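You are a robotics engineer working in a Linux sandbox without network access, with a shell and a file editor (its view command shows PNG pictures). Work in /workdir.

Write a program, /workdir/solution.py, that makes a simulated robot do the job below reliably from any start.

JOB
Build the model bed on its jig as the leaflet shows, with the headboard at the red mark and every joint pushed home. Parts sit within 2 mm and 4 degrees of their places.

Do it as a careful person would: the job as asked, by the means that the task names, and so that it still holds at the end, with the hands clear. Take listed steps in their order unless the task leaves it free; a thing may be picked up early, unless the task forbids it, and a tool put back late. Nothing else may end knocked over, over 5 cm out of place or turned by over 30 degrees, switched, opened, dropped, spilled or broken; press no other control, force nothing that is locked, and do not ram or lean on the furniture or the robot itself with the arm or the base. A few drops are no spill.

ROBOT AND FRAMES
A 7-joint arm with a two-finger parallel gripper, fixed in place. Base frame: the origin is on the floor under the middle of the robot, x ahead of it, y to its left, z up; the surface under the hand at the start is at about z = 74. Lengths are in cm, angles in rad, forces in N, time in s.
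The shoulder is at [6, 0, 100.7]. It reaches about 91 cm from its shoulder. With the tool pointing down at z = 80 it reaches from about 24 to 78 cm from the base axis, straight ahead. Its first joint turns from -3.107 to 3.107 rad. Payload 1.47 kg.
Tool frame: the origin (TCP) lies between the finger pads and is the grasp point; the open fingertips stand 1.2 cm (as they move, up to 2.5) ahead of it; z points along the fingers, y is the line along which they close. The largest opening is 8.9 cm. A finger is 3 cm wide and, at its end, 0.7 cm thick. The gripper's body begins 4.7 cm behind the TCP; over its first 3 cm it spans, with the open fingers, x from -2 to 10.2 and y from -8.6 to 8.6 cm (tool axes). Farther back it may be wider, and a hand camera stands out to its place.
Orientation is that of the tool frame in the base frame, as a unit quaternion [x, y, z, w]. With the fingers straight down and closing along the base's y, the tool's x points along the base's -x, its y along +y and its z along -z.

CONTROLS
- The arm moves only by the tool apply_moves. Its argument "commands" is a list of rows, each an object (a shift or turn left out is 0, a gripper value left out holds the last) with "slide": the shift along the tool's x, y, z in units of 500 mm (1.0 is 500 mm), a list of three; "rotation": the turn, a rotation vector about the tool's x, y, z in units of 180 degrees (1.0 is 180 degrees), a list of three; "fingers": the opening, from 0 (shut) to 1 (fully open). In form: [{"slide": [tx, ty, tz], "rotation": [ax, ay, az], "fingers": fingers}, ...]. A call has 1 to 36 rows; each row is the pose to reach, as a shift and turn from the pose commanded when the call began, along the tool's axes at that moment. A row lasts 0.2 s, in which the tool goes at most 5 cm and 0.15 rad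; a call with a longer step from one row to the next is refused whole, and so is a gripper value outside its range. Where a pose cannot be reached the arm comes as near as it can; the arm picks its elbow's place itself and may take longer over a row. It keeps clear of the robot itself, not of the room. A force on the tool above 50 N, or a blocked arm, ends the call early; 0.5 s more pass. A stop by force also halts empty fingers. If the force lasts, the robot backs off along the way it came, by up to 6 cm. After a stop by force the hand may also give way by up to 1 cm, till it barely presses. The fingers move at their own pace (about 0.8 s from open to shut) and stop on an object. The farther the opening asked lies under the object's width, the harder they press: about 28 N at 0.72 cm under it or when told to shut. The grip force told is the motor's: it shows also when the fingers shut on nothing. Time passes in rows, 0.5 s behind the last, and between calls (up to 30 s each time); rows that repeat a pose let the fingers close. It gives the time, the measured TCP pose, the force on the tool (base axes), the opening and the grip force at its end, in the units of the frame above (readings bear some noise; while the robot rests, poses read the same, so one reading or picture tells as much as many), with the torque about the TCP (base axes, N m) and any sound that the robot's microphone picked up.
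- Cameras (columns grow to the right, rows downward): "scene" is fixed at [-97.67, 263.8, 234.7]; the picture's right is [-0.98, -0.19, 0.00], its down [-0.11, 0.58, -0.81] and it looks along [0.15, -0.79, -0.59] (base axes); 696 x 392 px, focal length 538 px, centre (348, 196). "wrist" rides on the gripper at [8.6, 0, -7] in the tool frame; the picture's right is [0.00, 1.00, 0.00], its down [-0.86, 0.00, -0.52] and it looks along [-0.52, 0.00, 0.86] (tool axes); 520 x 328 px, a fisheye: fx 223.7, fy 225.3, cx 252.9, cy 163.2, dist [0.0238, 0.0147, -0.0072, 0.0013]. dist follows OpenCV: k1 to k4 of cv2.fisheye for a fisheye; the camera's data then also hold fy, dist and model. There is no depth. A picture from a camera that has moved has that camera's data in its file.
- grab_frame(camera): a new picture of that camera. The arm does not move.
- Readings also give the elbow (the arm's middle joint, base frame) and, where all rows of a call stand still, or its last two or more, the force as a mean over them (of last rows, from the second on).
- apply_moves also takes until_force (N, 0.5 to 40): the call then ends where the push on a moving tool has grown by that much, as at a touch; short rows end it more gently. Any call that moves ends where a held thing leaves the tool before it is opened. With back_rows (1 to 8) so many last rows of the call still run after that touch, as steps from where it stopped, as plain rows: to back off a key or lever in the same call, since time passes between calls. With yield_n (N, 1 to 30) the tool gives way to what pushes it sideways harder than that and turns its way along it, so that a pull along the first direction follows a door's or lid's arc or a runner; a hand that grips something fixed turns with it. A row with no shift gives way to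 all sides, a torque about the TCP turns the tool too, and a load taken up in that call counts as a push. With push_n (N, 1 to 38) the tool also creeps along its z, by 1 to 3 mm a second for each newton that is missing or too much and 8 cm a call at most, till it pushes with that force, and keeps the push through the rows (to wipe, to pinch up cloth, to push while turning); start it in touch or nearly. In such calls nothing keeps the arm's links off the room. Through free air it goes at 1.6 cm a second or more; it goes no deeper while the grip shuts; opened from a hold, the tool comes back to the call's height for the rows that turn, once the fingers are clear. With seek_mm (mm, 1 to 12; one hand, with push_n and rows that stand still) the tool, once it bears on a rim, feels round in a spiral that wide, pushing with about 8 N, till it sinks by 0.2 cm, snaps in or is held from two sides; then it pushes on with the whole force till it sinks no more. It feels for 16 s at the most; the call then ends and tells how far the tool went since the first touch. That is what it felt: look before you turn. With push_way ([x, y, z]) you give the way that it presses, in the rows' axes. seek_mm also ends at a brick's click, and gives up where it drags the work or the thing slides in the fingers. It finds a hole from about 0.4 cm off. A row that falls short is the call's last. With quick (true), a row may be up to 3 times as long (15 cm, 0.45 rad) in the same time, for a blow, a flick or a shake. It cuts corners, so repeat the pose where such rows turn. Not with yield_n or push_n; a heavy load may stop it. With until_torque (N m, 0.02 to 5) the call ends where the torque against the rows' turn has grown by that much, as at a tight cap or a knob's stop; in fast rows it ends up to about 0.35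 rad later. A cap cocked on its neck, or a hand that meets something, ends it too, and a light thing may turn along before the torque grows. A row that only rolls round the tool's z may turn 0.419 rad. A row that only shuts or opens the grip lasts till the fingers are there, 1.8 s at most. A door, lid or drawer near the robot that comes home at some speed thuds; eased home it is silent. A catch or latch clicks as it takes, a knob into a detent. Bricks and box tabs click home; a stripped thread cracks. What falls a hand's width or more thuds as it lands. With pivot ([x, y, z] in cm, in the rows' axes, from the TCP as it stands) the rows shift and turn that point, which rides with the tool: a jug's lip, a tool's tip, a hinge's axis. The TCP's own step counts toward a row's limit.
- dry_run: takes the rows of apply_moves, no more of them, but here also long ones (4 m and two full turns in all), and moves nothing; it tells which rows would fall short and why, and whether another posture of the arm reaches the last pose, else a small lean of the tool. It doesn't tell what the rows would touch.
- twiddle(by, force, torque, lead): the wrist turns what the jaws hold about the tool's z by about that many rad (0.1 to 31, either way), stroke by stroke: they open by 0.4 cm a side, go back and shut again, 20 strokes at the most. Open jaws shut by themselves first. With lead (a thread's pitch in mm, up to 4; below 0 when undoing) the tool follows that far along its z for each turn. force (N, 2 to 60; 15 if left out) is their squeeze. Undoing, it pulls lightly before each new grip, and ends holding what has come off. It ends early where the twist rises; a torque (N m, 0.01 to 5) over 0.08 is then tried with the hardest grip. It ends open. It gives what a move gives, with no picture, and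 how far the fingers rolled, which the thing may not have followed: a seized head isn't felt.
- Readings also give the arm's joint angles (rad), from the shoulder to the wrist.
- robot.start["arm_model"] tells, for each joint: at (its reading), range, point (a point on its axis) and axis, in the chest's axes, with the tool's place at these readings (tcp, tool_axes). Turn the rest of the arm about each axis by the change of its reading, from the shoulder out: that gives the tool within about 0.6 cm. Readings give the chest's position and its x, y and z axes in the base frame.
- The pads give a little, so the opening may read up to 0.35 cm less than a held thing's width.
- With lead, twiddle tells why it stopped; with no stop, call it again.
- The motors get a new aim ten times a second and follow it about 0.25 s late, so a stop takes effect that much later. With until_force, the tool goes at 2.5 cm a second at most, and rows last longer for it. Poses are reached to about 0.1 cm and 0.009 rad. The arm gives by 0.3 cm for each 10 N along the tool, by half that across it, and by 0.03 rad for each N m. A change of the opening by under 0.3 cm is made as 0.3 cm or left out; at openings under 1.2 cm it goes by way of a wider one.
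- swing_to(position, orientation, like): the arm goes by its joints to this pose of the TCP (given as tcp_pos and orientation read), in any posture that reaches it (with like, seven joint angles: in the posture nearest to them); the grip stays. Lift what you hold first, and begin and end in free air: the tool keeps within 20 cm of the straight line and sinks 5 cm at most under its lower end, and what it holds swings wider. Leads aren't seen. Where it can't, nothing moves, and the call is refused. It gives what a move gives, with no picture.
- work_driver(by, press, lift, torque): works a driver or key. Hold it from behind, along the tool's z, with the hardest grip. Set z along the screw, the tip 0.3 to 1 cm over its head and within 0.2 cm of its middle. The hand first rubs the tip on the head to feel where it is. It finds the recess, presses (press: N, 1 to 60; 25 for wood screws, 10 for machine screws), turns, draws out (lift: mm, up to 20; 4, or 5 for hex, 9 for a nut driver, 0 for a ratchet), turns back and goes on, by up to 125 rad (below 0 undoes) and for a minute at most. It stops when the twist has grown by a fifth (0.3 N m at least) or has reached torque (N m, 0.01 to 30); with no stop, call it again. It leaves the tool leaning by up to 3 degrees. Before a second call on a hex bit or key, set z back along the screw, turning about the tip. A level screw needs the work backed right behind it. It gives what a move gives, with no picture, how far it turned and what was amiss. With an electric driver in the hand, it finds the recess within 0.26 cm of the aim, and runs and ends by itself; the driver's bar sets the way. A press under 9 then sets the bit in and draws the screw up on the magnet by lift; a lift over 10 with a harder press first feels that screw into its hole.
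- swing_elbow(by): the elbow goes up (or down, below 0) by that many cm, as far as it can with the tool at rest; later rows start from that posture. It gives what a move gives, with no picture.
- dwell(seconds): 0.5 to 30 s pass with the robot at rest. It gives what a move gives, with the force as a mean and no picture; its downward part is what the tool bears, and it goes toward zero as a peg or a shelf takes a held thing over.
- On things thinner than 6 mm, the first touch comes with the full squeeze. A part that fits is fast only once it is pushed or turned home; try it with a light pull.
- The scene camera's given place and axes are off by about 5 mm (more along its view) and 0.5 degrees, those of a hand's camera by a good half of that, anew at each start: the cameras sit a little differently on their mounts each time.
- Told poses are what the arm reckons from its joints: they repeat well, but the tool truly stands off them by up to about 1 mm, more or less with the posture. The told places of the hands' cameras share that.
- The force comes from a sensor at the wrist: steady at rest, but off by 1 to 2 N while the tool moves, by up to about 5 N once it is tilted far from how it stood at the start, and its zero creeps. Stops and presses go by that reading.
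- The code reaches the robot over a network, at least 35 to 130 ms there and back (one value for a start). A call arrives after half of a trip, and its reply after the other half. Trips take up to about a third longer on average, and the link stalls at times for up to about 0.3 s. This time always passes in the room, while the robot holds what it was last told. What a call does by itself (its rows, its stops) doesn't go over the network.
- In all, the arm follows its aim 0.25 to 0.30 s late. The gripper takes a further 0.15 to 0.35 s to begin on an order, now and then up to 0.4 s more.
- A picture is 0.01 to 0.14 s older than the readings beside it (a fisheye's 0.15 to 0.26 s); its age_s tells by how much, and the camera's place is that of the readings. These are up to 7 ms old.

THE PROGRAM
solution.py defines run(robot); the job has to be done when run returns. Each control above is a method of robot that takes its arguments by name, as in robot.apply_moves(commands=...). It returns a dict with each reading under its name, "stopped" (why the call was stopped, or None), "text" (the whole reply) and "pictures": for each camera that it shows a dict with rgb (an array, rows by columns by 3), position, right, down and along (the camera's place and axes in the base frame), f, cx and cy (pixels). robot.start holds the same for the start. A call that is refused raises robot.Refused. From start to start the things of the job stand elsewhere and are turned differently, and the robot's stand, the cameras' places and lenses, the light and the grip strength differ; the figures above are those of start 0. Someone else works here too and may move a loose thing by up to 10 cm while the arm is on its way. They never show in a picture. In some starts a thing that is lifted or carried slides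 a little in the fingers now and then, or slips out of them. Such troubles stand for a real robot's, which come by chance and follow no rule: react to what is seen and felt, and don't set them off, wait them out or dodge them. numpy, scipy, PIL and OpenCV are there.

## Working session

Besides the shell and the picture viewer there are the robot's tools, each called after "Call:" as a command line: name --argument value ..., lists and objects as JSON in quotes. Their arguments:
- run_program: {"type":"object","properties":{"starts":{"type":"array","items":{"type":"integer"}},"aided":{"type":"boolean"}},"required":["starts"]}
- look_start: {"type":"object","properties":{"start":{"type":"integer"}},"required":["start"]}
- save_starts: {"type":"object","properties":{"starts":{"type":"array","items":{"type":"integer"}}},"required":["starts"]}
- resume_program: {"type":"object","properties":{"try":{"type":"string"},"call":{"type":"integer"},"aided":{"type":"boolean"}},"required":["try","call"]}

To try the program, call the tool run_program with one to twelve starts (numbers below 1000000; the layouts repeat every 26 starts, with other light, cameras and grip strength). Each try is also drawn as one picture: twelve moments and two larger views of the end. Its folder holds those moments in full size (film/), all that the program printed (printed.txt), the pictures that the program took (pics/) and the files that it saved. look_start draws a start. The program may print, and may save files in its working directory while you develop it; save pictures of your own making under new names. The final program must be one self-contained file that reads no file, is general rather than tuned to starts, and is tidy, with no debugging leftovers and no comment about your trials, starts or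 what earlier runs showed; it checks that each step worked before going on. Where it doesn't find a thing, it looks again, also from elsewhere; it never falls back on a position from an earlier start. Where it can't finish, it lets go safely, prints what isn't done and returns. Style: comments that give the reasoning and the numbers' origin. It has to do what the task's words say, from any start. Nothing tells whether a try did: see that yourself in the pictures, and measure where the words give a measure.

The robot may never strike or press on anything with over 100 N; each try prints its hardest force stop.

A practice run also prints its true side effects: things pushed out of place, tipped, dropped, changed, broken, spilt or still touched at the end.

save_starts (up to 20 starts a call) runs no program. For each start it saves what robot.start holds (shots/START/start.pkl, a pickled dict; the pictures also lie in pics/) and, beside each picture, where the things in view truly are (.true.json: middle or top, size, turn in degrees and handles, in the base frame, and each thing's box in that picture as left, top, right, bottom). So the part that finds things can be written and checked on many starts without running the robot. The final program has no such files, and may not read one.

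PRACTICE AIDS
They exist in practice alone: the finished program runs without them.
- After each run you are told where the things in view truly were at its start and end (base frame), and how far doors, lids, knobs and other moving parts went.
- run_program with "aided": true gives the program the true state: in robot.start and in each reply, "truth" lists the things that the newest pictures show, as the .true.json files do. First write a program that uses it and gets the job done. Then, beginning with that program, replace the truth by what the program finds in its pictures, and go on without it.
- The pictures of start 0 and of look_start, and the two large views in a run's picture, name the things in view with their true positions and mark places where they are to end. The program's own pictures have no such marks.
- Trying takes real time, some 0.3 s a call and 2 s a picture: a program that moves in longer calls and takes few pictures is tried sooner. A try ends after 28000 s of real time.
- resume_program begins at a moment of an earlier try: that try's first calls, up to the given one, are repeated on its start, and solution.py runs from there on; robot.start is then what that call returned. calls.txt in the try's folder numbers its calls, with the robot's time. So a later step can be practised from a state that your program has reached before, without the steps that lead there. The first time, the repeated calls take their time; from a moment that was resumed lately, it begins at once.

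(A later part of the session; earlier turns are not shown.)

```bash
cd /workdir && cat dev/src/60_build.py
```

```text
# ----------------------------------------------------------------------------------------------
# Building
# ----------------------------------------------------------------------------------------------

# Camera places 28 cm over the bench, with the hand's yaw and lean: three overlapping rows over
# all that the arm can reach, then two views with the hand turned, which show up the mount's error.
SURVEY = [(40, -30, -0.4, 0.25), (40, -8, 0, 0.2), (40, 14, 0, 0.2), (38, 36, 0.2, 0.25), (36, 58, 0.5, 0.25),
          (54, 60, 0.4, 0.5), (53, 42, 0.2, 0.4), (54, 24, 0, 0.35), (54, 2, 0, 0.35), (54, -22, -0.2, 0.4),
          (62, -42, -0.4, 0.55), (71, -24, -0.2, 0.5), (71, -4, 0, 0.5), (70, 16, 0, 0.5), (67, 38, 0.2, 0.55),
          (54, 26, 1.7, 0), (54, 2, -1.4, 0)]
BENCH_HEIGHT = 74   # as the task gives it; the fit of the jig tells it exactly
HOME = 0.14         # a seated part reads up to 0.07 cm high, one caught in a lead-in 0.17 cm and more
TOLERANCE = 0.2     # the job's 2 mm ...
MOST_TURN = 0.07    # ... and 4 degrees
ROUNDS = 36         # of fetching, putting aside or searching, for one step
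PATIENCE = 2600     # seconds; four times what a build takes when nothing goes wrong
SEARCHES = 2        # of the whole bench, before a part counts as lost


def slid(change):
    """Whether a change of a part's pose in the fingers is more than a picture can be off."""
    return np.linalg.norm(change[:3]) > 0.3 or np.linalg.norm(change[3:]) > 0.035


class Builder:
    """Does the job, and keeps account of where every part is."""

    def __init__(self, robot):
        self.robot, self.arm = robot, Arm(robot)
        self.camera = Camera(robot.start["pictures"]["wrist"], self.arm.pose)
        self.jig = self.surveyed = self.room = self.planner = None
        self.loose, self.built = [], {}     # the parts on the bench, and those seated by step
        self.held = self.hold = None        # the part in the fingers, and the tool's pose in its frame
        self.width = 0                      # of the part between the fingers
        self.amiss = []                     # places that have to be looked into, the newest last
        self.searches = 0                   # how often the part needed next has been sought in vain

    @property
    def assembly(self):
        return [self.jig, *self.built.values()]

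    @property
    def scene(self):
        return self.assembly + self.loose

    def others(self, thing):
        return [other for other in self.scene if other is not thing]

    def around(self, thing, reach=15):
        return [thing] + [other for other in self.others(thing) if other.distance(thing.centre) < reach]

    def missing(self):
        known = collections.Counter(thing.kind for thing in self.scene)
        return list((collections.Counter(step.kind for step in STEPS) - known).elements())

    # ---- Looking ----

    def look(self):
        # A picture is up to 0.26 s old; the rest at the end of each move covers that.
        picture = self.robot.grab_frame(camera="wrist")["pictures"]["wrist"]
        return View(self.camera, picture["rgb"], self.arm.pose, self.arm.opening)

    def camera_at(self, x, y, z, yaw, lean):
        tool = tool_pose((0, 0, 0), yaw, lean)
        return shift(*((x, y, z) - carry(tool, self.camera.mount[:3, 3]))) @ tool

    def survey(self):
        """Find the jig, the parts and whatever else is in the way. If something is missed, the
        round is made again from a few centimetres aside."""
        arm, views = self.arm, []
        arm.move(shift(z=max(0, BENCH_HEIGHT + 28 - arm.pose[2, 3])) @ arm.aim, opening=FULL_OPENING)
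        arm.swing(tool_pose((44, np.clip(arm.pose[1, 3], -15, 15), BENCH_HEIGHT + 30), 0, 0.2))
        for aside in (0, -7, 7):
            for x, y, yaw, lean in SURVEY:
                arm.move(self.camera_at(x - abs(aside) / 2, y + aside, BENCH_HEIGHT + 28, yaw, lean), step=4.8, rest=1)
                views.append(self.look())
            dump("survey", views)  #D
            self.jig = find_jig(views, BENCH_HEIGHT)
            if self.jig is None:
                continue
            fit(views, [Body([self.jig], (1, 1, 0.5, 0.001, 0.001, 0.1))], [self.jig],
                (12, 10, 8, 6, 5, 4, 3, 3, 2), calibrate=True)
            for view in views:
                view.free = view.unblocked()
            bench = self.jig.pose[2, 3]
            self.loose = search(views, Plan(views, *BENCH_AREA, bench + 0.9), bench,
                                [step.kind for step in STEPS], [self.jig])
            log("survey", len(self.loose))  #D
            if len(self.loose) == len(STEPS):
                break
        if self.jig is None or not self.loose or not borne_out(views, self.jig, self.scene):
            raise Trouble("the jig and the kit were not found")
        fit(views, [Body([thing], (1, 1, 0.5, 0.003, 0.003, 0.1)) for thing in self.scene], self.scene,
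            (6, 5, 4, 3, 3, 2, 2, 2, 2), calibrate=True)
        for thing in self.loose:
            self.tell_side(nearest_views(views, thing, 6), thing)
        self.surveyed = self.jig.pose
        self.room = Room(Plan(views, *BENCH_AREA, self.jig.pose[2, 3]), self.jig, self.loose)
        self.planner = Planner(arm, self.room, self.jig)
        log("survey", twist(self.jig.pose), self.camera.mount[:3, 3])  #D

    def tell_side(self, views, thing):
        """Turn a part over or end for end if its pockets show that way. Says whether it did."""
        rest = self.around(thing)[1:]
        before, gains = merit(views, thing, rest + [thing]), []
        for turned in flips(thing):
            # Turning over is the less likely, and a part on its end shows little: both take clear evidence.
            unlikely = turned.pose[2, 2] < thing.pose[2, 2] - 1 or abs(thing.lengthwise[2]) > 0.7
            gains.append((merit(views, turned, rest + [turned]) - before - (12 if unlikely else 1), turned.pose))
        gain, pose = max(gains, key=lambda option: option[0], default=(0, None))
        if gains and gain > -6: log(f"  side {thing.kind} {gain:.1f}")  #D
        if gain > 0:
            thing.pose = pose
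        return gain > 0

    def look_from(self, spot, height):
        """A view from so high over the spot, or from as near to that as the arm can go: it cannot
        fold up closer than 34 cm to its shoulder, and leans the hand out for far spots."""
        kinematics = self.arm.kinematics
        bearing, radius = kinematics.bearing(spot), max(34, np.linalg.norm(spot - kinematics.shoulder[:2]))
        x, y = kinematics.shoulder[:2] + radius * np.array([np.cos(bearing), np.sin(bearing)])
        tool = self.camera_at(x, y, self.room.bench + height, bearing / 2, 0.3 if radius < 56 else 0.5)
        self.travel(self.planner.vantage(tool, self.scene), FULL_OPENING)
        view = self.look(); snap(view, self.scene); return view  #D
        return self.look()

    def look_round(self, place):
        # The camera sees farther back than ahead, so the ring lies a little beyond the place.
        return [self.look_from(place[:2] + aside, 24) for aside in ((-1, -9), (9, -6), (9, 6), (-1, 9), (-6, 0))]

    def find_again(self):
        """Look round the place where a part went missing, then farther and farther from it,
        till all parts are accounted for."""
        place = self.amiss[-1]
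        views = self.look_round(place)
        aside = 6 * np.array([-1, (-1) ** self.searches]) * (self.searches > 0)     # from elsewhere each time
        spots = sorted((spot[:2] + aside for spot in SURVEY), key=lambda spot: np.linalg.norm(spot - place[:2]))
        for more in ([], spots[:6], spots[6:]):
            views += [self.look_from(spot, 28) for spot in sorted(more, key=self.arm.kinematics.bearing)]
            self.take_stock(views)
            log(" find again", place, self.missing())  #D
            if not self.missing():
                break
        self.amiss = [other for other in self.amiss if np.hypot(*(other - place)[:2]) > 5]

    def take_stock(self, views):
        """Bring what is believed of all parts into line with the views."""
        self.find_work(views, self.jig.centre)
        moved = [thing for thing in self.loose if not self.still_there(views, thing)]
        self.loose = [thing for thing in self.loose if thing not in moved]
        self.find_missing(views)
        # A fallen part may hide others, so they get their verdict only now.
        for thing in moved:
            if (thing.kind in self.missing() and self.still_there(views, thing)
                    and not any(overlap(thing, other) for other in self.scene)):
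                log("  KEPT", thing.kind)  #D
                self.loose.append(thing)
        for step in reversed(list(self.built)):
            if self.seems_disturbed(views, step):
                self.inspect(step)

    def still_there(self, views, thing):
        """Whether a loose part lies about where it did, as far as the views can tell."""
        near, around, before = nearest_views(views, thing, 4), self.around(thing), thing.pose
        if evidence(near, thing, around)[1].sum() < 150 or borne_out(near, thing, around):
            return True
        refine(near, thing, around, LYING)
        if plain_to_see(near, thing, around):
            return True
        thing.pose = before
        log("  DOUBT", thing.kind, thing.centre, evs(near, thing, around), thing.distance(near[0].pose[:3, 3]))  #D
        return thing.distance(near[0].pose[:3, 3]) > 28 and not gone(near, thing, around)

    def find_missing(self, views):
        """First among the parts that lie flat, on the bench or the jig or in a pocket; then in space."""
        for floor in self.room.bench + np.array([0, SHAPES["jig"].size[2], POCKET_FLOOR]):
            if not self.missing():
                return
            plan = Plan(views, *BENCH_AREA, floor + 0.7, self.scene[1:])
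            for flat in search(views, plan, floor, self.missing(), self.scene, any_way=True):
                # With one end on a neighbour, a part can still pass for flat.
                near, rest, leaning = nearest_views(views, flat, 6), self.scene, Thing(flat.kind, flat.pose)
                refine(near, leaning, rest + [leaning], ANY_WAY)
                leans = merit(near, leaning, rest + [leaning]) > 1.15 * merit(near, flat, rest + [flat])
                thing = leaning if leans else flat
                log("  FOUND flat", thing.kind, f"{floor:.1f}", leans, thing.centre, thing.pose[2, :3], evs(near, thing, rest + [thing]), plain_to_see(near, thing, rest + [thing]))  #D
                if plain_to_see(near, thing, rest + [thing]) and self.room.admits(thing):
                    # Nothing to lean on is under 0.8 cm high; a tilt of half that is the fit's error.
                    if np.ptp((thing.corners() - flat.corners())[:, 2]) < 0.4:
                        x, y, z = thing.centre - flat.centre
                        thing.pose = shift(x, y, max(z, 0)) @ flat.pose
                    self.loose.append(thing)
        if self.missing():
            count = len(self.loose)  #D
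            self.loose += search_space(views, self.missing(), self.scene, self.room, plan.bare)
            for thing in self.loose[count:]: log("  FOUND in space", thing.kind, thing.centre, thing.pose[2, :3])  #D

    def seems_disturbed(self, views, step):
        """A part that has been built on is held in place; and from afar, 2 mm cannot be told."""
        thing = self.built[step]
        near = [view for view in nearest_views(views, thing, 5) if thing.distance(view.pose[:3, 3]) < 28]
        if self.built_on(step) or len(near) < 3 or evidence(near, thing, self.scene)[1].sum() < 100:
            return False
        self.find_work(near, thing.centre)
        return not self.measure(near, thing)[1]

    def inspect(self, step):
        """Look at a seated part from all round. If it is not right, it counts as loose again."""
        thing = self.built[step]
        views = self.look_round(thing.centre)
        self.find_work(views, thing.centre)
        seen, right = self.measure(views, thing)
        if not right:
            log("  UNSEATED", step.name)  #D
            print(f"{step.name}: it does not sit right")
            del self.built[step]
            self.loose += [seen] * bool(seen)
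            self.find_missing(views)

    def built_on(self, step):
        """Whether the part of a later step touches this one."""
        thing = self.built[step]
        later = [self.built[other] for other in STEPS[STEPS.index(step) + 1:] if other in self.built]
        return any(thing.distance(carry(other.pose, other.shape.points)).min() < 0.1 for other in later)

    def measure(self, views, thing):
        """A seated part as it is seen (None if it is not), and whether that is within the tolerance."""
        seen = Thing(thing.kind, thing.pose)
        scene = self.others(thing) + [seen]
        refine(views, seen, scene, (0.2, 0.2, 0.15, 0.02, 0.02, 0.02))
        off, turned = seen.centre - thing.centre, np.linalg.norm(twist(inverse(thing.pose) @ seen.pose)[3:])
        log(f"  measure {thing.kind} {len(views)}", off, f"{turned:.3f}", evs(views, seen, scene))  #D
        if not borne_out(views, seen, scene):
            return None, False
        # It cannot be lower than its seat, and one end can be high without the middle showing it.
        # Once down in its joints, no part but a side rail has room to be off sideways.
        lift = (seen.corners() - thing.corners())[:, 2].max()
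        aside = np.hypot(*off[:2]) if thing.kind == "side rail" else 0
        within = aside < TOLERANCE and lift < TOLERANCE and turned < MOST_TURN
        return seen, within or merit(views, seen, scene) < merit(views, thing, self.scene)

    def find_work(self, views, near):
        """The tool stands up to a millimetre off its reading, by an amount that depends on the
        posture; so the work is fitted afresh, as it appears from here."""
        self.jig.pose = self.surveyed
        for step, thing in self.built.items():
            thing.pose = self.surveyed @ step.seat
        body = Body(self.assembly, (0.15, 0.15, 0.1, 0.002, 0.002, 0.004), shift(*near))
        fit(views, [body], self.scene + [self.held] * bool(self.held), (6, 4, 3, 2, 2, 2))
        self.work = body.moved  #D

    def sight(self, doubt=14):
        """Find the held part and the work in one picture. Says whether the part was made out.
        One picture tells the part's distance only to about 0.4 cm, and a wrong pose can gain up to
        13 edge points by chance; so the part is taken to have slid only if that gains over doubt."""
        view, held, tool = self.look(), self.held, self.arm.pose
        pads = tool @ shift(z=tip_reach(self.arm.opening) - 1)
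        expected = held.pose = tool @ inverse(self.hold)
        fit([view], [Body([held], (0.06, 0.08, 0.03, 0.01, 0.005, 0.005), pads)], [held], (8, 6, 4, 3, 2, 2))
        steady, guesses = borne_out([view], held, [held]), []
< truncated lines 261-362 >
...r(self, pose, force):
        """Straight down till the part bears with the force; returns how far above the pose that is.
        At 1.25 cm a second the stop's lag adds about 4 N."""
        self.move(shift(z=-self.above(pose) - 1) @ self.arm.aim, step=0.25, rest=1, until_force=force)
        log("  lower", str(self.arm.reply["stopped"])[:18], twist(inverse(pose) @ self.arm.pose @ inverse(self.hold)), self.arm.force)  #D
        return self.above(pose)

    # ---- Handling ----

    def look_closely(self, thing):
        """From just above a loose part: see that it and its neighbours lie as believed."""
        views, around = [self.look()], self.around(thing)
        for other in around:
            if other in self.loose and (other is thing or evidence(views, other, around)[1].sum() > 100):
                before = other.pose
                refine(views, other, around, (0.3, 0.3, 0.05, 0.004, 0.004, 0.03))
                if other is thing or not borne_out(views, other, around):  #D
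                    log("  see", other.kind, other is thing, evs(views, other, around))  #D
                if not borne_out(views, other, around):
                    other.pose = before
                    # One picture may show a part badly; it stays an obstacle till more are taken.
                    if (other is thing and not thing.sure) or gone(views, other, around):
                        snap(views[0], around)  #D
                        other.sure = True
                        self.amiss.append(other.centre)
                        raise Trouble("a part is not where it was")
        snap(views[0], around)  #D
        # One picture may not show the pockets at all, so in doubt a look from all round decides.
        if not thing.seen_all_round and self.tell_side(views, thing):
            self.tell_side(self.look_round(thing.centre), thing)
            thing.seen_all_round = True
            raise Trouble("a part may lie the other way round")

    def pick(self, thing, grip):
        """Look at the part from close by, come down round it with care, and shut the fingers. The
        grip has worked if they stop within their pads' give of its width, and it shows in them."""
        arm, planned = self.arm, thing.pose
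        way, over = way_out(thing, grip.part @ grip.hold)
        try:
            self.travel(shift(*(way * max(over, LOOK_HEIGHT))) @ grip.part @ grip.hold, grip.opening)
        except Trouble:
            thing.failed_holds.append(grip.hold)
            raise
        self.look_closely(thing)
        part = thing.pose @ inverse(planned) @ grip.part
        tool = part @ grip.hold
        if not self.planner.clear(self.room.heights(self.others(thing)), tool, grip.opening, 0.05):
            thing.failed_holds.append(grip.hold)
            raise Trouble("the fingers have no room")
        why = arm.move(shift(*(way * over)) @ tool, step=3) or arm.move(tool, step=0.4, rest=1, until_force=5)
        # Round a low part the fingertips go within 2 mm of the bench, and may just touch it.
        if why and way @ (arm.pose - tool)[:3, 3] < 0.3:
            why = arm.move(shift(*(way * 0.1)) @ arm.aim, rest=1)
            log("  touched")  #D
        if not why:
            arm.follow([arm.aim], opening=0)
        log(" pick", thing.kind, f"cost {grip.cost:.1f} tilt {np.arccos(-tool[2, 2].clip(-1, 1)):.2f} roll {tool[2, 1]:.2f} moved", twist(inverse(planned) @ thing.pose)[[0, 1, 5]], why and why[:60], "w", arm.opening, arm.reply["finger_force"], arm.pose[:3, 3] - tool[:3, 3])  #D
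        self.loose.remove(thing)
        self.held, self.hold, self.width = thing, inverse(part) @ arm.pose, grip.width
        thing.pose, thing.seen_all_round = part, False
        # Someone may have moved it even while the hand came down. But the hand's shadow can hide
        # it too; so if it has been found at the same place again, the right width is proof enough.
        # Not yet lifted, it cannot have slid.
        if why or abs(arm.opening - grip.width) > 0.3 or not (self.sight(doubt=np.inf) or thing.sure):
            thing.pose, thing.sure = part, True
            self.amiss.append(thing.centre)
            thing.failed_holds.append(grip.hold)
            self.loose.append(thing)
            self.let_go(grip.opening)
            raise Trouble("the grip missed")
        # Nothing is lifted high at the bench's edge, where a slip would send it to the floor.
        way = self.planner.draw_in(thing.at(arm.pose @ inverse(self.hold)), arm.pose, grip.width, self.scene)
        if way is not None:
            lifted = shift(z=SKIM) @ arm.aim
            self.move(lifted, shift(*way) @ lifted, step=0.5, rest=1, until_force=8)
            log("  draw in", way, arm.reply["stopped"])  #D

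    def let_go(self, opening):
        """Open the fingers and draw them off the part, in the plane of their pads."""
        arm = self.arm
        way, over = way_out(Thing(self.held.kind, arm.pose @ inverse(self.hold)), arm.pose)
        self.held = None
        arm.follow([arm.aim], opening=opening)
        arm.move(self.planner.within_reach(shift(*(way * max(over, LOOK_HEIGHT))) @ arm.aim), step=2, rest=1)

    def drag(self, thing, tool, way):
        """Slide a part over the bench under a fingertip. Pressing 0.15 cm past the touch gives
        about 3 N, and the part lags some 0.3 cm behind the hand."""
        arm = self.arm
        self.travel(self.raised(tool), 0)
        arm.move(shift(z=2) @ tool, shift(z=0.8) @ tool, step=2)
        touched = arm.move(shift(z=-0.7) @ tool, step=0.25, rest=1, until_force=4)
        log(" drag", thing.kind, way, touched and touched[:20], arm.pose[:3, 3] - tool[:3, 3])  #D
        if touched:
            pressed = shift(z=-0.15) @ arm.aim
            arm.move(pressed, rest=1)
            arm.move(shift(*(way + 0.3 * unit(way))) @ pressed, step=0.5, rest=1, until_force=15)
            thing.pose = shift(*(arm.pose - pressed)[:2, 3]) @ thing.pose
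        self.amiss.append(thing.centre)
        arm.move(self.raised(arm.aim), step=2)
        self.find_again()

    def set_down(self, place):
        """Lay the held part on the bench. If it does not arrive as planned, the place is looked into."""
        held, planned = self.held, self.hold
        self.travel(shift(z=2.5) @ place @ self.hold)
        if not self.sight():
            self.amiss.append(place[:3, 3])
        elif slid(twist(inverse(planned) @ self.hold)):
            raise Trouble("the part has slid in the fingers")
        touched = self.move(shift(z=0.5) @ place @ self.hold, step=0.5, rest=1, until_force=6)
        if touched or abs(self.lower(place, 3)) > 0.5:
            self.amiss.append(place[:3, 3])
        held.pose, held.sure = place, True
        self.loose.append(held)
        self.let_go(self.width + 1)

    def put_aside(self):
        """Put the held part down on a free place: upright if the grip allows it, with the fingers
        clear of the bench if it can be, and a long part on its end only if nothing else will do."""
        shape, heights, planner = self.held.shape, self.room.heights(self.scene), self.planner
        for on_end, gap, turns in itertools.product((False, True), (0, 2), range(3)):
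            places = [place for place in planner.lay_bys(shape, heights, turns)
                      if (shape.extent(place)[2] > TALL) == on_end]
            places = [place @ symmetry for place in places[:48] for symmetry in shape.symmetries]
            for place in sorted(places, key=lambda place: np.round(planner.strain(place @ self.hold, 2))):
                tool = shift(z=gap) @ place @ self.hold
                if (planner.strain(tool, 2) < np.inf and planner.clear(heights, tool, self.width + 1)
                        and planner.reachable(heights, tool)):
                    return self.set_down(place)
        raise Trouble("there is no place to put the part down")

    def fetch(self, step):
        """Take a part for the step, in a grip that can seat it; by way of lay-bys if need be."""
        for moves in range(6):
            things = [thing for thing in self.loose if thing.kind == step.kind]
            if not things:
                self.amiss.append(self.jig.centre)
                self.searches += 1
                raise Trouble(f"no {step.kind} was found")
            self.searches = 0
            # One that has fallen onto something is in the way, so it comes first.
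            things = [thing for thing in things if thing.corners()[:, 2].min() > self.room.bench + 0.5
                      or np.abs(thing.pose[2, :3]).max() < 0.999] or things
            heights = {thing: self.room.heights(self.others(thing)) for thing in things}
            for most_stops in range(4):
                ways = [(self.planner.first_grip(thing, heights[thing], step, most_stops), thing) for thing in things]
                grip, thing = min(ways, key=lambda way: way[0].cost if way[0] else np.inf)
                # No way needs more than three stops, so after that many the shortest will do.
                if grip and (grip.cost < STOP_COST * (most_stops + 1) or moves >= 3):
                    break
            if grip is None:
                drags = ((thing, self.planner.drag(thing, heights[thing])) for thing in things)
                thing, drag = next((option for option in drags if option[1]), (None, None))
                if drag:
                    self.drag(thing, *drag)
                    continue
                clearings = (self.planner.clearing(thing, self.loose, self.scene) for thing in things)
                thing, grip = next(filter(None, clearings), (None, None))
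                if grip is None:
                    break
            self.pick(thing, grip)
            if grip.goal is None:
                return
            self.set_down(grip.goal)
            if self.amiss:
                self.find_again()
        self.amiss.append(things[0].centre)
        raise Trouble(f"the {step.kind} cannot be gripped")

    def seat(self, step):
        """Slide the held part into its joints and push it home. They have hardly any play, so a
        part that bears on a rim feels its way in; if that fails, it is lifted and sighted anew.
        Says whether the part was felt to stop at just the depth of its seat."""
        arm, held, gripped = self.arm, self.held, self.hold
        self.travel(shift(z=step.entry + 2) @ self.jig.pose @ step.seat @ self.hold)
        height = step.entry + 0.3
        for attempt in range(4):
            # Once the part has failed to go in, a slide is no longer unlikely.
            if not (self.sight(doubt=3) if attempt else self.sight()):
                held.failed_holds.append(self.hold)
                raise Trouble("the part in the fingers cannot be made out")
            seat = self.jig.pose @ step.seat
            if not (self.planner.clear(self.room.heights(self.scene), shift(z=0.4) @ seat @ self.hold, arm.opening, 0)
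                    and self.planner.strain(seat @ self.hold, height) < np.inf):
                held.failed_holds.append(self.hold)
                raise Trouble("the part has slid too far in the fingers")
            self.align(shift(z=height) @ seat)
            checkpoint(self, "hover")  #D
            left = self.lower(seat, 7)
            # Cross rails and posts meet two rims, one below the other.
            for _ in range(2):
                before = left
                for ease in (arm.wiggle, arm.feel_round):
                    if left > max(HOME, before - 0.3):
                        ease()
                        log("  EASE", ease.__name__, twist(inverse(seat) @ arm.pose @ inverse(self.hold)), arm.force, arm.reply["clock"], arm.reply["stopped"])  #D
                        left = self.lower(seat, 7)
                if left > before - 0.15:
                    break
            # A part may have slid a little unseen; so one that stops only that much short for the
            # second time is let go of, and the check decides.
            if left < (0.35 if attempt else HOME):
                self.let_go(self.width + 0.7)
                held.pose = seat
                self.built[step] = held
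                return abs(left) < HOME and not slid(twist(inverse(gripped) @ self.hold))
            # Pushing on a part that does not go in may have shifted those that it should fit into.
            self.amiss.append(seat[:3, 3])
            height = min(left + 0.6, step.entry + 0.3)
            self.move(shift(z=height - self.above(seat) + 0.3) @ arm.aim, step=0.5, rest=1)
            arm.settle()
        raise Trouble("the part does not go in")

    def check(self, step, felt_home):
        """With the hand lifted, the part has to show where it belongs. In doubt, look from all round."""
        views, thing = [self.look()], self.built[step]
        self.find_work(views, thing.centre)
        snap(views[0], self.assembly)  #D
        if not (self.measure(views, thing)[1] and felt_home):
            self.inspect(step)
            if step not in self.built:
                self.amiss.append(thing.centre)
                raise Trouble("the part has to be put in again")

    def build(self):
        """Always the first step of the leaflet that is not done, till none is left and all looks right."""
        rounds = collections.Counter()
        while True:
            step = next((step for step in STEPS if step not in self.built), None)
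            name = step.name if step else "last look"
            rounds[name] += 1
            if rounds[name] > ROUNDS or self.searches > SEARCHES or self.arm.reply["clock"] > PATIENCE:
                raise Trouble(f"{name} was given up")
            log(name, self.arm.reply["clock"]); checkpoint(self, "step")  #D
            try:
                if self.held:
                    self.put_aside()
                elif self.amiss:
                    self.find_again()
                elif step:
                    self.fetch(step)
                    self.check(step, self.seat(step))
                else:
                    self.take_stock(self.look_round(self.jig.centre))
                    if len(self.built) == len(STEPS):
                        return
            except Trouble as trouble:
                log(" TROUBLE", trouble)  #D
                print(f"{name}: {trouble}")

    def withdraw(self):
        """Leave nothing in the fingers, and the hand high above the bench. A part for which there
        is no free place is set down on whatever is below it."""
        arm = self.arm
        with contextlib.suppress(Trouble):
            if self.held:
                self.put_aside()
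        with contextlib.suppress(Trouble):
            if self.held:
                arm.move(shift(z=self.room.bench - arm.aim[2, 3]) @ arm.aim, step=0.4, until_force=3)
                self.let_go(self.width + 1)
            if self.planner:
                arm.move(self.raised(arm.aim, max(0, self.room.bench + 28 - arm.aim[2, 3])))
```

```bash
cd /workdir && cat dev/src/50_plan.py dev/src/70_run.py
```

```text
# ----------------------------------------------------------------------------------------------
# Choosing grips and paths
# ----------------------------------------------------------------------------------------------

# part: the part's pose, turned by one of its symmetries; hold: the tool's pose in that frame;
# goal: the lay-by to take the part to, or None for its seat
Grip = collections.namedtuple("Grip", "cost part hold width opening goal")
LOOK_HEIGHT = 7.0       # from this far above its grip, the camera has a part's ends in view
WIDEST = 6.0            # leaves the fingers 1.4 cm a side
ELBOW_ROOM = 7.0        # what a leaning hand needs beside a part
TALL = 12.0             # only a long part on its end stands higher, and it topples at a touch
TUMBLE = 10.0           # a leg that falls from carrying height can tumble nearly twice its length
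SKIM = 0.6              # a lift that just frees a part from the bench, with the arm's sag allowed for
STOP_COST = 2.2         # a stop at a lay-by is about as bad as seating a part with a lean of 0.4 rad


@functools.lru_cache(None)
def grip_table(kind):
    """The grips tried on a part, as arrays in its frame: cost, tool pose and width. Leaning the
    tool between the faces, or gripping off centre, brings far places within reach; leaning one
    way to take and the other way to put down turns a part over."""
    shape, rows = SHAPES[kind], []
    for axes in QUARTER_TURNS:
        block = frame(axes, shape.centre)       # x along the pads, y across them, z up
        length, width, height = shape.extent(inverse(block))
        if width > WIDEST:
            continue
        spots = [x for x in np.arange(-9, 10) * 1.5 if x == 0 or abs(x) < length / 2 - 0.9]
        depths = {min(d, height - 0.2) for d in ((3.2, 2.2) if length < 4 else (2.0, 1.5, 1.1, 0.65))}
        # A slide along the pads shows only on an edge that runs across the top of the part.
        edges = carry(inverse(block), shape.points[np.abs(shape.tangents @ axes[:, 0]) < 0.5])
        marks = edges[edges[:, 2] > height / 2 - 0.01, 0]
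        pads = np.stack(np.meshgrid(np.arange(-1.35, 1.5, 0.3), (0.05 - width / 2, width / 2 - 0.05),
                                    tip_reach(width) - np.arange(0.15, 3, 0.3)), -1)
        for lean in np.arange(-6, 8) * 0.15:
            tool = tool_pose((0, 0, 0), 0, lean) @ shift(z=-tip_reach(width))
            for along, depth in itertools.product(spots, depths):
                # The pads' lowest corner goes to the depth, and the middle of their hold on the spot.
                hold = block @ shift(along + 0.9 * np.sin(lean), 0, height / 2 - depth + 1.5 * abs(np.sin(lean))) @ tool
                area = shape.solid(carry(hold, pads)).sum((1, 2)).min() * 0.3 ** 2
                # The picture ends 9.4 cm from an upright tool.
                blind = not ((marks > along - 1) & (marks < along + 9.4 + 8 * lean)).any()
                if area > 0.3:
                    cost = (along / 5) ** 2 + (max(depths) - depth) / 2 + 1.5 * blind + 0.2 / area
                    rows.append((cost, hold, width))
    return [np.array(column) for column in zip(*rows)]


def turns_needed(shape, pose):
    """How many quarter turns between the fingers it takes to bring a part upright."""
    if max((pose @ symmetry)[2, 2] for symmetry in shape.symmetries) > 0.7:
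        return 0
    up = np.abs(pose[2, :3]).argmax()
    return 1 if up < 2 and shape.size[1 - up] <= WIDEST else 2


def way_out(thing, tool):
    """The way up from a grip that keeps to the plane of the pads, and how far along it the
    fingertips are 1 cm clear of the part."""
    way = unit((0, 0, 1) - tool[2, 1] * tool[:3, 1])
    tips = carry(tool, [(-1.5, 0, tip_reach(0)), (1.5, 0, tip_reach(0))])
    return way, (thing.corners() @ way).max() + 1 - (tips @ way).min()


class Planner:
    """Chooses how to take each part, and the ways through the air, from the arm model and the room's map."""

    def __init__(self, arm, room, jig):
        self.arm, self.kinematics, self.room, self.jig = arm, arm.kinematics, room, jig

    def outward(self, pose, by):
        """The pose, shifted level and away from the shoulder."""
        bearing = self.kinematics.bearing(pose[:3, 3])
        return shift(by * np.cos(bearing), by * np.sin(bearing)) @ pose

    def strain(self, tools, rise):
        """The cost of tool poses that are come at from so far above. Upright is best: the push
        then runs along the fingers. So are a wrist near its middle and an arm not quite stretched."""
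        raised = tools.copy()
        raised[..., 2, 3] += rise
        spare = np.minimum(self.kinematics.spare(tools), self.kinematics.spare(raised))
        tilt, swivel = np.arccos(-tools[..., 2, 2].clip(-1, 1)), np.abs(self.kinematics.swivel(tools))
        cost = 4 * tilt ** 2 + 0.03 * swivel ** 4 + 0.2 * np.maximum(0, 2.5 - spare) ** 2
        return np.where((spare < 0.3) | (tilt > 1.1) | (swivel > 2.6), np.inf, cost)

    def clear(self, heights, tool, opening, margin=0.15):
        """Whether the hand has room there. The margin covers the millimetre to which poses are reached."""
        return self.room.headroom(heights, carry(tool, hand_points(round(opening, 1), margin))) > 0.05

    def reachable(self, heights, tool):
        """Whether the arm gets there with its forearm, 5 cm thick each way, clear as well. The
        wrist (joint 6) may straighten only where the distance asks for it."""
        joints = self.kinematics.solve(tool)
        if joints is None or joints[5] < (0.2 if self.kinematics.spare(tool) > 12 else -0.4):
            return False
        elbow, wrist = self.kinematics.forward(joints)[2][[3, 5]]
        forearm = np.linspace(elbow, wrist, 8)[:, None] + lattice((-5, -5, -5), (5, 5, 5), 1)
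        return self.room.headroom(heights, forearm.reshape(-1, 3)) > 0

    def grips(self, thing, heights, goals, rise=2, care=1):
        """For each goal that allows one, the easiest grip that takes the thing there. The strain
        at the goal counts care times."""
        def strain(pose, tools, least):
            # The fingertips, under 3 cm below the TCP, come down from 1 cm above the part.
            top = thing.at(pose).corners()[:, 2].max()
            return self.strain(tools, np.maximum(least, top + 4 - tools[..., 2, 3]))

        costs, holds, widths = grip_table(thing.kind)
        costs = costs + strain(thing.pose, thing.pose @ holds, LOOK_HEIGHT)
        costs, holds, widths = (column[costs < np.inf] for column in (costs, holds, widths))
        tools = thing.pose @ holds
        for failed, symmetry in itertools.product(thing.failed_holds, thing.shape.symmetries):
            costs += np.maximum(0, 3 - np.linalg.norm((holds - symmetry @ failed)[:, :3, 3], axis=1) / 2)

        @functools.lru_cache(None)
        def play(k):
            """The most that the fingers can open beyond the part, or 0 if the hand has no room."""
            most = 0
            for spare in (0.5, 0.9, 1.6):
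                hand = carry(tools[k], hand_points(round(widths[k] + spare, 1), 0))
                if not self.clear(heights, tools[k], widths[k] + spare) or thing.distance(hand).min() < 0.2:
                    break
                most = spare
            return most if most and self.reachable(heights, tools[k]) else 0

        for goal in goals:
            ends = np.array([goal @ symmetry @ holds for symmetry in thing.shape.symmetries])
            totals, best = costs + care * strain(goal, ends, rise), None
            for s, k in np.argwhere(totals < np.inf)[totals[totals < np.inf].argsort()]:
                if best and best.cost <= totals[s, k]:
                    break
                if not (play(k) and self.clear(heights, ends[s, k], widths[k] + 0.6)):
                    continue
                cost = totals[s, k] + 0.15 / play(k) ** 2
                if (not best or cost < best.cost) and self.reachable(heights, ends[s, k]):
                    symmetry = thing.shape.symmetries[s]
                    best = Grip(cost, thing.pose @ inverse(symmetry), symmetry @ holds[k],
                                widths[k], widths[k] + play(k), goal)
            if best:
                yield best

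    def lay_bys(self, shape, heights, most_turns):
        """Free places near the jig to put a part down, those farthest from everything first."""
        free = (heights <= self.room.bench) & self.room.used
        space = cv2.distanceTransform(free.astype(np.uint8), cv2.DIST_L2, 3) * self.room.CELL
        spots = np.array([(x, y, 0) for x in range(-28, 9, 2) for y in range(-28, 29, 2)]) + self.jig.centre
        places = []
        for attitude, yaw in itertools.product(shape.attitudes, (0, np.pi / 4)):
            if turns_needed(shape, attitude) == most_turns:
                extent = shape.extent(attitude)
                pose = turn(z=yaw) @ attitude
                outline = carry(turn(z=yaw), lattice(-extent / 2 * (1, 1, 0), extent / 2 * (1, 1, 0), 1.5))
                room = self.room.read(space, spots[:, None] + outline).min(1)
                if extent[2] > TALL:
                    room *= self.harmless_fall(heights, spots, extent[2] * turn(z=yaw)[:3, extent.argmin()])
                while room.max() > 1.5:
                    x, y, _ = spots[room.argmax()]
                    places.append((room.max(), shift(x, y, self.room.bench + extent[2] / 2) @ pose))
                    room[np.hypot(*(spots[:, :2] - (x, y)).T) < 10] = 0
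        return [pose for _, pose in sorted(places, key=lambda place: -place[0])]

    def harmless_fall(self, heights, spots, reach):
        """A part on its end tips over at 0.04 rad the thin way, which even opening fingers can bring
        about. Says for each spot whether it would then lie on the bench, off the jig and on nothing
        higher than a rail. Its middle slides out to 0.6 of its length, so 0.7 has to be bench."""
        lines = spots[:, None] + np.outer(np.linspace(-1, 1, 41), reach)
        clear = (self.room.read(heights, lines) < self.room.bench + 3) & (self.jig.distance(lines) > 1)
        return clear.all(1) & self.room.read(self.room.used, lines[:, 6:-6]).all(1)

    def first_grip(self, thing, heights, step, most_stops=3):
        """The first grip of the easiest way to the step's seat, with the cost of the whole way.
        A part that is far off, or lies the wrong way up, is put down and taken again on the way."""
        best = next(self.grips(thing, heights, [self.jig.pose @ step.seat], step.entry + 2, care=2), None)
        best = best and best._replace(goal=None)
        for stops in range(1, most_stops + 1):
            if best and best.cost < STOP_COST * stops:
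                break
            ways = []
            # The last of three stops is upright and the one before on end; the first only brings it near.
            places = self.lay_bys(thing.shape, heights, stops - 1)[:96]
            for grip in itertools.islice(self.grips(thing, heights, places), 24 // stops):
                onward = self.first_grip(thing.at(grip.goal), heights, step, stops - 1)
                if onward:
                    ways.append(grip._replace(cost=STOP_COST + grip.cost / 4 + onward.cost))
                if len(ways) == 8 // stops:
                    break
            best = min(ways + [best] * bool(best), key=lambda way: way.cost, default=None)
        return best

    def clearing(self, thing, loose, scene):
        """For a part that is hemmed in: the nearest loose neighbour that can be taken well away
        from it, and the grip for that. None if there is none."""
        edges = carry(thing.pose, thing.shape.points)
        for other in sorted(loose, key=lambda other: other.distance(edges).min()):
            if other is not thing and other.distance(edges).min() < ELBOW_ROOM:
                heights = self.room.heights([rest for rest in scene if rest is not other])
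                places = self.lay_bys(other.shape, heights, turns_needed(other.shape, other.pose))
                places = [place for place in places if other.at(place).distance(edges).min() > ELBOW_ROOM]
                grip = next(self.grips(other, heights, places[:32]), None)
                if grip:
                    return other, grip
        return None

    def drag(self, thing, heights):
        """For a part that is out of reach or too close to something: the tool pose that presses
        on it with a corner of the shut fingers, and the way to slide it. None if there is none."""
        shape, up = thing.shape, np.abs(thing.pose[2, :3]).argmax()
        top = thing.centre + thing.pose[:3, up] * np.sign(thing.pose[2, up]) * shape.size[up] / 2
        length = shape.size.max() * (up != shape.size.argmax())
        presses = [shift(*(top + along * length * thing.lengthwise))
                   @ tool_pose((0, 0, 0), self.kinematics.bearing(top) + yaw, lean) @ shift(1.5, 0, -tip_reach(0))
                   for lean in (0.45, 0.75, 1.05) for along in (0, -0.2, 0.2, -0.4, 0.4)
                   for yaw in (0, -0.6, 0.6, -1.2, 1.2, -1.8, 1.8)]
        presses = [tool for tool in presses if self.strain(tool, 2) < np.inf and self.clear(heights, tool, 0)
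                   and self.reachable(heights, tool)]
        core = carry(thing.pose, lattice(shape.low + 0.15, shape.high - 0.15, 0.5))
        places = np.array([place[:3, 3] for place in self.lay_bys(shape, heights, 0)[:8]] or [self.jig.centre])

        def remoteness(point):
            return np.linalg.norm((places - point)[:, :2], axis=1).min()

        ways, present = [], next(self.grips(thing, heights, [thing.pose]), None)
        heading = np.arctan2(*thing.pose[1::-1, (up + 1) % 3])
        for angle in heading + np.arange(24) * np.pi / 12:
            along = np.array([np.cos(angle), np.sin(angle), 0])
            # With a friction of 0.6 on the bench, a part tips once this ratio passes 0.8.
            tipping = (shape.size[up] * np.abs(along @ thing.pose[:3, :3]) / shape.size).max()
            tools = presses
            for first, last in itertools.pairwise((0, 1.5, 3, 5, 8, 12, 17)):
                shifts = [shift(*(by * along)) for by in np.arange(last, first, -0.5)]
                there = thing.at(shifts[0] @ thing.pose)
                on_bench = self.room.read(self.room.used, there.centre[None]) or along @ (self.jig.centre - top) > 0
                if not on_bench or any(self.room.headroom(heights, carry(step, core)) < -0.2 for step in shifts):
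                    break
                tools = [tool for tool in tools if self.strain(shifts[0] @ tool, 2) < np.inf
                         and all(self.clear(heights, step @ tool, 0) for step in shifts[::3])]
                if not tools:
                    break
                grip = next(self.grips(there, heights, [there.pose]), None)
                # If no one drag frees the part, it is at least brought nearer to an open place.
                nearer = remoteness(there.centre) < remoteness(top) - 1
                if (grip and grip.cost < present.cost - 1) if present else (grip or nearer):
                    cost = grip.cost + last / 4 if grip else 20 + remoteness(there.centre)
                    ways.append((cost + 30 * max(0, tipping - 0.55), tools[0], last * along))
        return min(ways, key=lambda way: way[0])[1:] if ways else None

    def draw_in(self, thing, tool, width, others):
        """For a part that is held near the bench's front edge, the level shift that takes it
        farthest in from there, between the other things. None if it gains under 2 cm."""
        wanted = self.room.front + TUMBLE - thing.corners()[:, 0].min()
        if wanted < 2:
            return None
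        heights = cv2.dilate(self.room.heights(others), np.ones((11, 11)))
        outside = lattice(thing.shape.low, thing.shape.high, 0.5)
        body = np.vstack([carry(tool, mitten(round(width, 1))), carry(thing.pose, outside)]) + (0, 0, SKIM)
        ways = []
        for angle in sorted(np.arange(-4, 5) * 0.3, key=abs):
            for by in np.arange(0.5, min(wanted / np.cos(angle), 12), 0.5):
                way = by * np.array([np.cos(angle), np.sin(angle), 0])
                if self.room.headroom(heights, body + way) < SKIM / 2:
                    break
                ways.append(way)
        return max((way for way in ways if way[0] >= 2), key=lambda way: way[0] - abs(way[1]) / 10, default=None)

    def within_reach(self, pose):
        """The pose, drawn in towards the shoulder as far as it has to be."""
        for _ in range(60):
            if self.kinematics.spare(pose) > 0.3:
                break
            pose = self.outward(pose, -0.5)
        return pose

    def vantage(self, tool, things):
        """The tool pose, drawn in till it can be reached with the open hand well clear of everything."""
        heights = cv2.dilate(self.room.heights(things), np.ones((41, 41)))
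        tool = self.within_reach(tool)
        while self.room.headroom(heights, carry(tool, mitten(FULL_OPENING))) < 2:
            tool = self.within_reach(shift(z=1) @ self.outward(tool, -0.7))
        return tool

    def path(self, goal, things, body, least, margin):
        """Poses that take the body (points in the tool frame) up, across and down to the goal. The
        way across keeps the margin from all things and from the least height, but runs no higher
        than it has to: a part that slips then has only a short way to fall."""
        heights = np.maximum(cv2.dilate(self.room.heights(things), np.ones((15 * margin | 1,) * 2)), least)
        start = self.arm.aim
        straight = [start] + self.arm.line(start, goal, 3)
        bow = np.sin(np.linspace(0, np.pi, len(straight)))

        def lifted(pose, level):
            return self.within_reach(shift(z=level - pose[2, 3]) @ pose)

        ways = []
        for pull in (0, 8, 16):     # a bow towards the robot leads round what stands at the back
            across = [self.outward(pose, -pull * share) for pose, share in zip(straight, bow)]
            levels = np.full(len(across), min(start[2, 3], goal[2, 3]))
            levels[[0, -1]] = start[2, 3], goal[2, 3]
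            # The arm cuts corners by about one row, so a pose needs the room of its neighbours too.
            steps = np.abs(np.subtract.outer(*[np.arange(len(across))] * 2))
            for _ in range(40):
                smooth = (levels - 3 * np.maximum(steps - 1, 0)).max(1)
                poses = [lifted(pose, level) for pose, level in zip(across, smooth)]
                short = np.array([margin - self.room.headroom(heights, carry(pose, body)) for pose in poses])
                if short.max() < 0.01:
                    ways.append((smooth.max() + pull / 2, poses))
                    break
                levels = np.where(short > 0, smooth + np.minimum(short, 2), levels)
        if not ways:
            raise Trouble("no free path")
        poses = min(ways, key=lambda way: way[0])[1]
        return poses[:1] + poses + poses[-1:] + [goal]


def run(robot):
    robot = Counted(robot)  #D
    builder = Builder(robot)
    try:
        builder.survey()
        builder.build()
    except Trouble as trouble:
        print(f"Stopped: {trouble}")
    finally:
        builder.withdraw()
    undone = [step.name for step in STEPS if step not in builder.built]
    print("Not done: " + ", ".join(undone) if undone else "The bed is built.")
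```

```bash
cd /workdir && cat dev/src/10_geom.py dev/src/20_parts.py
```

```text
"""Builds the model bed on its jig, step by step as the leaflet shows.

The wrist camera surveys the bench, and models of the jig and the twenty parts are fitted to the
edges in its pictures; the same fit tells the camera's true place on the tool. Each part is then
gripped (by way of a lay-by if it is far off or the wrong way up), sighted in the fingers together
with the work, lowered into its joints under a light push, and measured where it sits. Whatever
has been moved, has slid or has fallen is sought again and taken from where it then lies.
"""

import collections
import contextlib
import functools
import itertools

import cv2
import numpy as np
from numpy.linalg import inv as inverse
from scipy.spatial.transform import Rotation


# ----------------------------------------------------------------------------------------------
# Rigid transforms: 4 x 4 matrices, lengths in cm, angles in rad
# ----------------------------------------------------------------------------------------------

def frame(axes=np.eye(3), origin=(0, 0, 0)):
    pose = np.eye(4)
    pose[:3, :3], pose[:3, 3] = axes, origin
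    return pose


def shift(x=0.0, y=0.0, z=0.0):
    return frame(origin=(x, y, z))


def turn(x=0.0, y=0.0, z=0.0):
    return frame(Rotation.from_rotvec((x, y, z)).as_matrix())


def carry(pose, points):
    return np.asarray(points, float) @ pose[:3, :3].T + pose[:3, 3]


def twist(pose):
    """Shift and rotation vector of a transform, as six numbers."""
    return np.r_[pose[:3, 3], Rotation.from_matrix(pose[:3, :3]).as_rotvec()]


def untwist(six):
    return shift(*six[:3]) @ turn(*six[3:])


def unit(vectors):
    vectors = np.asarray(vectors, float)
    return vectors / (np.linalg.norm(vectors, axis=-1, keepdims=True) + 1e-12)


def wrap(angle):
    return (angle + np.pi) % (2 * np.pi) - np.pi


def corners(low, high):
    return np.array(list(itertools.product(*zip(low, high))), float)


def lattice(low, high, spacing):
    """Points on the faces of a box."""
    ticks = [np.linspace(a, b, int(np.ceil((b - a) / spacing)) + 1) for a, b in zip(low, high)]
    points = np.stack(np.meshgrid(*ticks), -1).reshape(-1, 3)
    return points[(np.isclose(points, low) | np.isclose(points, high)).any(1)]


QUARTER_TURNS = sorted(np.round(Rotation.create_group("O").as_matrix()) + 0.0, key=lambda axes: -np.trace(axes))


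def tool_pose(position, yaw, lean=0.0):
    """The tool with its camera side towards yaw; lean swings the fingertips that way too."""
    return shift(*position) @ turn(z=yaw) @ turn(y=-lean) @ turn(x=np.pi)


# ----------------------------------------------------------------------------------------------
# The kit. Sizes are measured on the parts. A part's frame has its origin in the middle of its
# underside as it sits in the bed, x along it and z up; one-sided pockets open towards +y.
# ----------------------------------------------------------------------------------------------

class Shape:
    """A block with rectangular cuts: its solid cells, and points along its edges."""

    SPACING = 0.3

    def __init__(self, wood, size, cuts=()):
        self.wood, self.size = wood, np.array(size, float)
        self.low, self.high = self.size * (-0.5, -0.5, 0), self.size * (0.5, 0.5, 1)
        self.centre = (self.low + self.high) / 2
        cuts = [np.clip(np.array(cut, float).T, self.low, self.high) for cut in cuts]
        planes = [np.unique(np.round([self.low[a], self.high[a], *(v for c in cuts for v in c[:, a])], 4))
                  for a in range(3)]
        middles = np.stack(np.meshgrid(*[(p[1:] + p[:-1]) / 2 for p in planes], indexing="ij"), -1)
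        solid = np.ones(middles.shape[:3], bool)
        for low, high in cuts:
            solid &= ~((middles > low) & (middles < high)).all(-1)
        self.cells = self._cells(planes, solid)
        self.points, self.tangents = self._edges(planes, solid)
        # The quarter turns, sorted by how the part then looks; the first lot leaves it as it is.
        looks = {}
        for axes in QUARTER_TURNS:
            look = np.round((self.points - self.centre) @ axes.T, 3)
            looks.setdefault(frozenset(map(tuple, look)), []).append(frame(axes) @ shift(*-self.centre))
        self.attitudes = [same[0] for same in looks.values()]
        self.symmetries = [shift(*self.centre) @ pose for pose in next(iter(looks.values()))]

    def solid(self, points):
        points = points[..., None, :]
        return ((points > self.cells[:, 0]) & (points < self.cells[:, 1])).all(-1).any(-1)

    def core(self):
        """Points all through the wood, none nearer than 0.25 cm to its surface."""
        ticks = [np.linspace(a + 0.26, b - 0.26, int((b - a) / 0.4)) for a, b in zip(self.low, self.high)]
        points = np.stack(np.meshgrid(*ticks), -1).reshape(-1, 3)
        return points[self.solid(points[:, None] + corners((-0.25,) * 3, (0.25,) * 3)).all(1)]

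    def pieces(self):
        """The corners of the block's pieces, cut every 3 cm or less."""
        ticks = [np.linspace(a, b, int(np.ceil((b - a) / 3)) + 1) for a, b in zip(self.low, self.high)]
        return np.array([corners(*zip(*spans)) for spans in itertools.product(*map(itertools.pairwise, ticks))])

    def extent(self, pose):
        return np.abs(pose[:3, :3]) @ self.size

    @staticmethod
    def _cells(planes, solid):
        """The solid as few boxes, each grown along x, y and z in turn."""
        left, cells = solid.copy(), []
        while left.any():
            low = np.argwhere(left)[0]
            high = low + 1
            for axis in range(3):
                while high[axis] < solid.shape[axis]:
                    wider = high + np.eye(3, dtype=int)[axis]
                    if not solid[tuple(map(slice, low, wider))].all():
                        break
                    high = wider
            left[tuple(map(slice, low, high))] = False
            cells.append([[planes[a][index[a]] for a in range(3)] for index in (low, high)])
        return np.array(cells)

    def _edges(self, planes, solid):
        """A grid line is an edge where one or three of the four cells round it are solid."""
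        points, tangents = [], []
        for a in range(3):
            b, c = (a + 1) % 3, (a + 2) % 3
            grid = np.pad(solid, 1).transpose(a, b, c).astype(int)
            around = grid[:, :-1, :-1] + grid[:, 1:, :-1] + grid[:, :-1, 1:] + grid[:, 1:, 1:]
            for i, j, k in np.argwhere(around % 2):
                start, end = planes[a][i - 1], planes[a][i]
                count = max(1, round((end - start) / self.SPACING))
                for share in (np.arange(count) + 0.5) / count:
                    points.append(np.roll([start + share * (end - start), planes[b][j], planes[c][k]], a))
                    tangents.append(np.eye(3)[a])
        return np.array(points), np.array(tangents)


def about(middle, width):
    return middle - width / 2, middle + width / 2


THROUGH = (-99, 99)
SLOT = 1.29                 # every slot for a 1.2 cm rail: under half a millimetre of play a side
LEG_X, LEG_Y = 11.5, 8.5    # the legs, from the middle of the jig; x points to the red mark
MARK_X = 13.7
POST_Y = 5.5
SLAT_PITCH = 3.8
POCKET_FLOOR = 1.0          # above the bench

LAPS = [(about(x, SLOT), THROUGH, (-1, 1.3)) for x in (-LEG_Y, LEG_Y)]
BEAM_POCKET = [(about(0, SLOT), (-0.11, 1), (0.6, 9))]
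WAISTS = [(about(x, 2.1), y, THROUGH) for x in (-POST_Y, POST_Y) for y in ((-1, -0.4), (0.4, 1))]
SHAPES = {
    "jig": Shape("pale", (29.6, 22.6, 1.8),
                 [(about(x, 3.3), about(y, 3.3), (POCKET_FLOOR, 9))
                  for x in (-LEG_X, LEG_X) for y in (-LEG_Y, LEG_Y)]),
    "leg": Shape("cherry", (3.2, 3.2, 5.6),
                 [(about(0, SLOT), THROUGH, (3, 9)), (THROUGH, about(0, SLOT), (3, 9))]),
    "side rail": Shape("cherry", (28.2, 1.2, 2.6),
                       [(about(x, SLOT), THROUGH, (1.3, 9)) for x in (-LEG_X, LEG_X)]
                       + [(about(k * SLAT_PITCH, 1.7), (-0.11, 1), (2, 9)) for k in range(-2, 3)]),
    "foot rail": Shape("cherry", (22.2, 1.2, 2.6), LAPS + BEAM_POCKET),
    "head rail": Shape("cherry", (22.2, 1.2, 2.6), LAPS + BEAM_POCKET
                       + [(about(x, 2.1), THROUGH, (2, 9)) for x in (-POST_Y, POST_Y)]),
    "beam": Shape("pale", (23.1, 1.2, 1.37)),
    "slat": Shape("pale", (17.1, 1.6, 1.0)),
    "post": Shape("cherry", (2.0, 2.4, 11.2),
                  [(THROUGH, about(0, SLOT), (-1, 1.8)), (THROUGH, about(0, 0.88), (3.4, 99))]),
    "cherry plank": Shape("cherry", (20.6, 1.2, 2.4), WAISTS),
    "dark plank": Shape("dark", (20.6, 1.2, 2.4), WAISTS),
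    "cap": Shape("cherry", (21.6, 3.4, 1.4), [(about(x, 2.1), about(0, 2.5), (-1, 0.6)) for x in (-POST_Y, POST_Y)]),
}


class Step:
    """A step of the leaflet: the part, its seat on the jig, and how far it slides in."""

    def __init__(self, name, kind, seat, entry):
        self.name, self.kind, self.seat, self.entry = name, kind, seat, entry


RAIL_Z = POCKET_FLOOR + 3.0
ACROSS = turn(z=np.pi / 2)

STEPS = (
    [Step(f"{side} {end} leg", "leg", shift(x, y, POCKET_FLOOR), 1.8 - POCKET_FLOOR)
     for side, y in (("right", -LEG_Y), ("left", LEG_Y)) for end, x in (("foot", -LEG_X), ("head", LEG_X))]
    + [Step("right side rail", "side rail", shift(0, -LEG_Y, RAIL_Z), 2.6),
       Step("left side rail", "side rail", shift(0, LEG_Y, RAIL_Z) @ turn(z=np.pi), 2.6),
       Step("foot rail", "foot rail", shift(-LEG_X, 0, RAIL_Z) @ inverse(ACROSS), 2.6),
       Step("head rail", "head rail", shift(LEG_X, 0, RAIL_Z) @ ACROSS, 2.6),
       Step("centre beam", "beam", shift(0, 0, RAIL_Z + 0.6), 2.0)]
    + [Step(f"slat {k + 3}", "slat", shift(k * SLAT_PITCH, 0, RAIL_Z + 2.0) @ ACROSS, 0.6) for k in range(-2, 3)]
    + [Step(f"{side} post", "post", shift(LEG_X, y, RAIL_Z + 0.2) @ ACROSS, 2.4)
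       for side, y in (("right", -POST_Y), ("left", POST_Y))]
    + [Step(f"plank {k + 1}", f"{wood} plank", shift(LEG_X, 0, RAIL_Z + 3.6 + 2.4 * k) @ ACROSS, 7.8 - 2.4 * k)
       for k, wood in enumerate(("cherry", "dark", "cherry"))]
    + [Step("cap", "cap", shift(LEG_X, 0, RAIL_Z + 10.8) @ ACROSS, 0.6)])


class Thing:
    """One piece of the kit and where it is believed to be."""

    def __init__(self, kind, pose):
        self.kind, self.shape, self.pose = kind, SHAPES[kind], pose
        self.failed_holds = []          # the tool's poses in its frame at grips that went wrong
        self.sure = False               # put there by the hand, or doubted once and seen there again
        self.seen_all_round = False     # where it lies now, to tell which way round that is

    def at(self, pose):
        """The same piece elsewhere, for planning ahead."""
        other = Thing(self.kind, pose)
        other.failed_holds = self.failed_holds
        return other

    @property
    def centre(self):
        return carry(self.pose, self.shape.centre)

    @property
    def lengthwise(self):
        return self.pose[:3, self.shape.size.argmax()]

    def corners(self):
        return carry(self.pose, corners(self.shape.low, self.shape.high))

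    def distance(self, points):
        """From the points to the thing's outer block."""
        local = carry(inverse(self.pose), points)
        return np.linalg.norm(local - np.clip(local, self.shape.low, self.shape.high), axis=-1)

    def hides(self, points, eye):
        """Which of the points it hides from the eye."""
        back = inverse(self.pose)
        start = carry(back, points)
        rate = 1 / (carry(back, eye) - start + 1e-9)

        def inside(low, high, start, rate):
            one, two = (low - start) * rate, (high - start) * rate
            return np.maximum(one, two).min(-1).clip(max=1) - np.minimum(one, two).max(-1).clip(min=0)

        # A sight line has to run through wood for a little way: a point on an edge only grazes it.
        hidden = inside(self.shape.low, self.shape.high, start, rate) > 2e-3
        cells = self.shape.cells
        if len(cells) > 1 and hidden.any():
            depth = inside(cells[:, 0], cells[:, 1], start[hidden, None], rate[hidden, None])
            hidden[hidden] = (depth > 2e-3).any(1)
        return hidden
```

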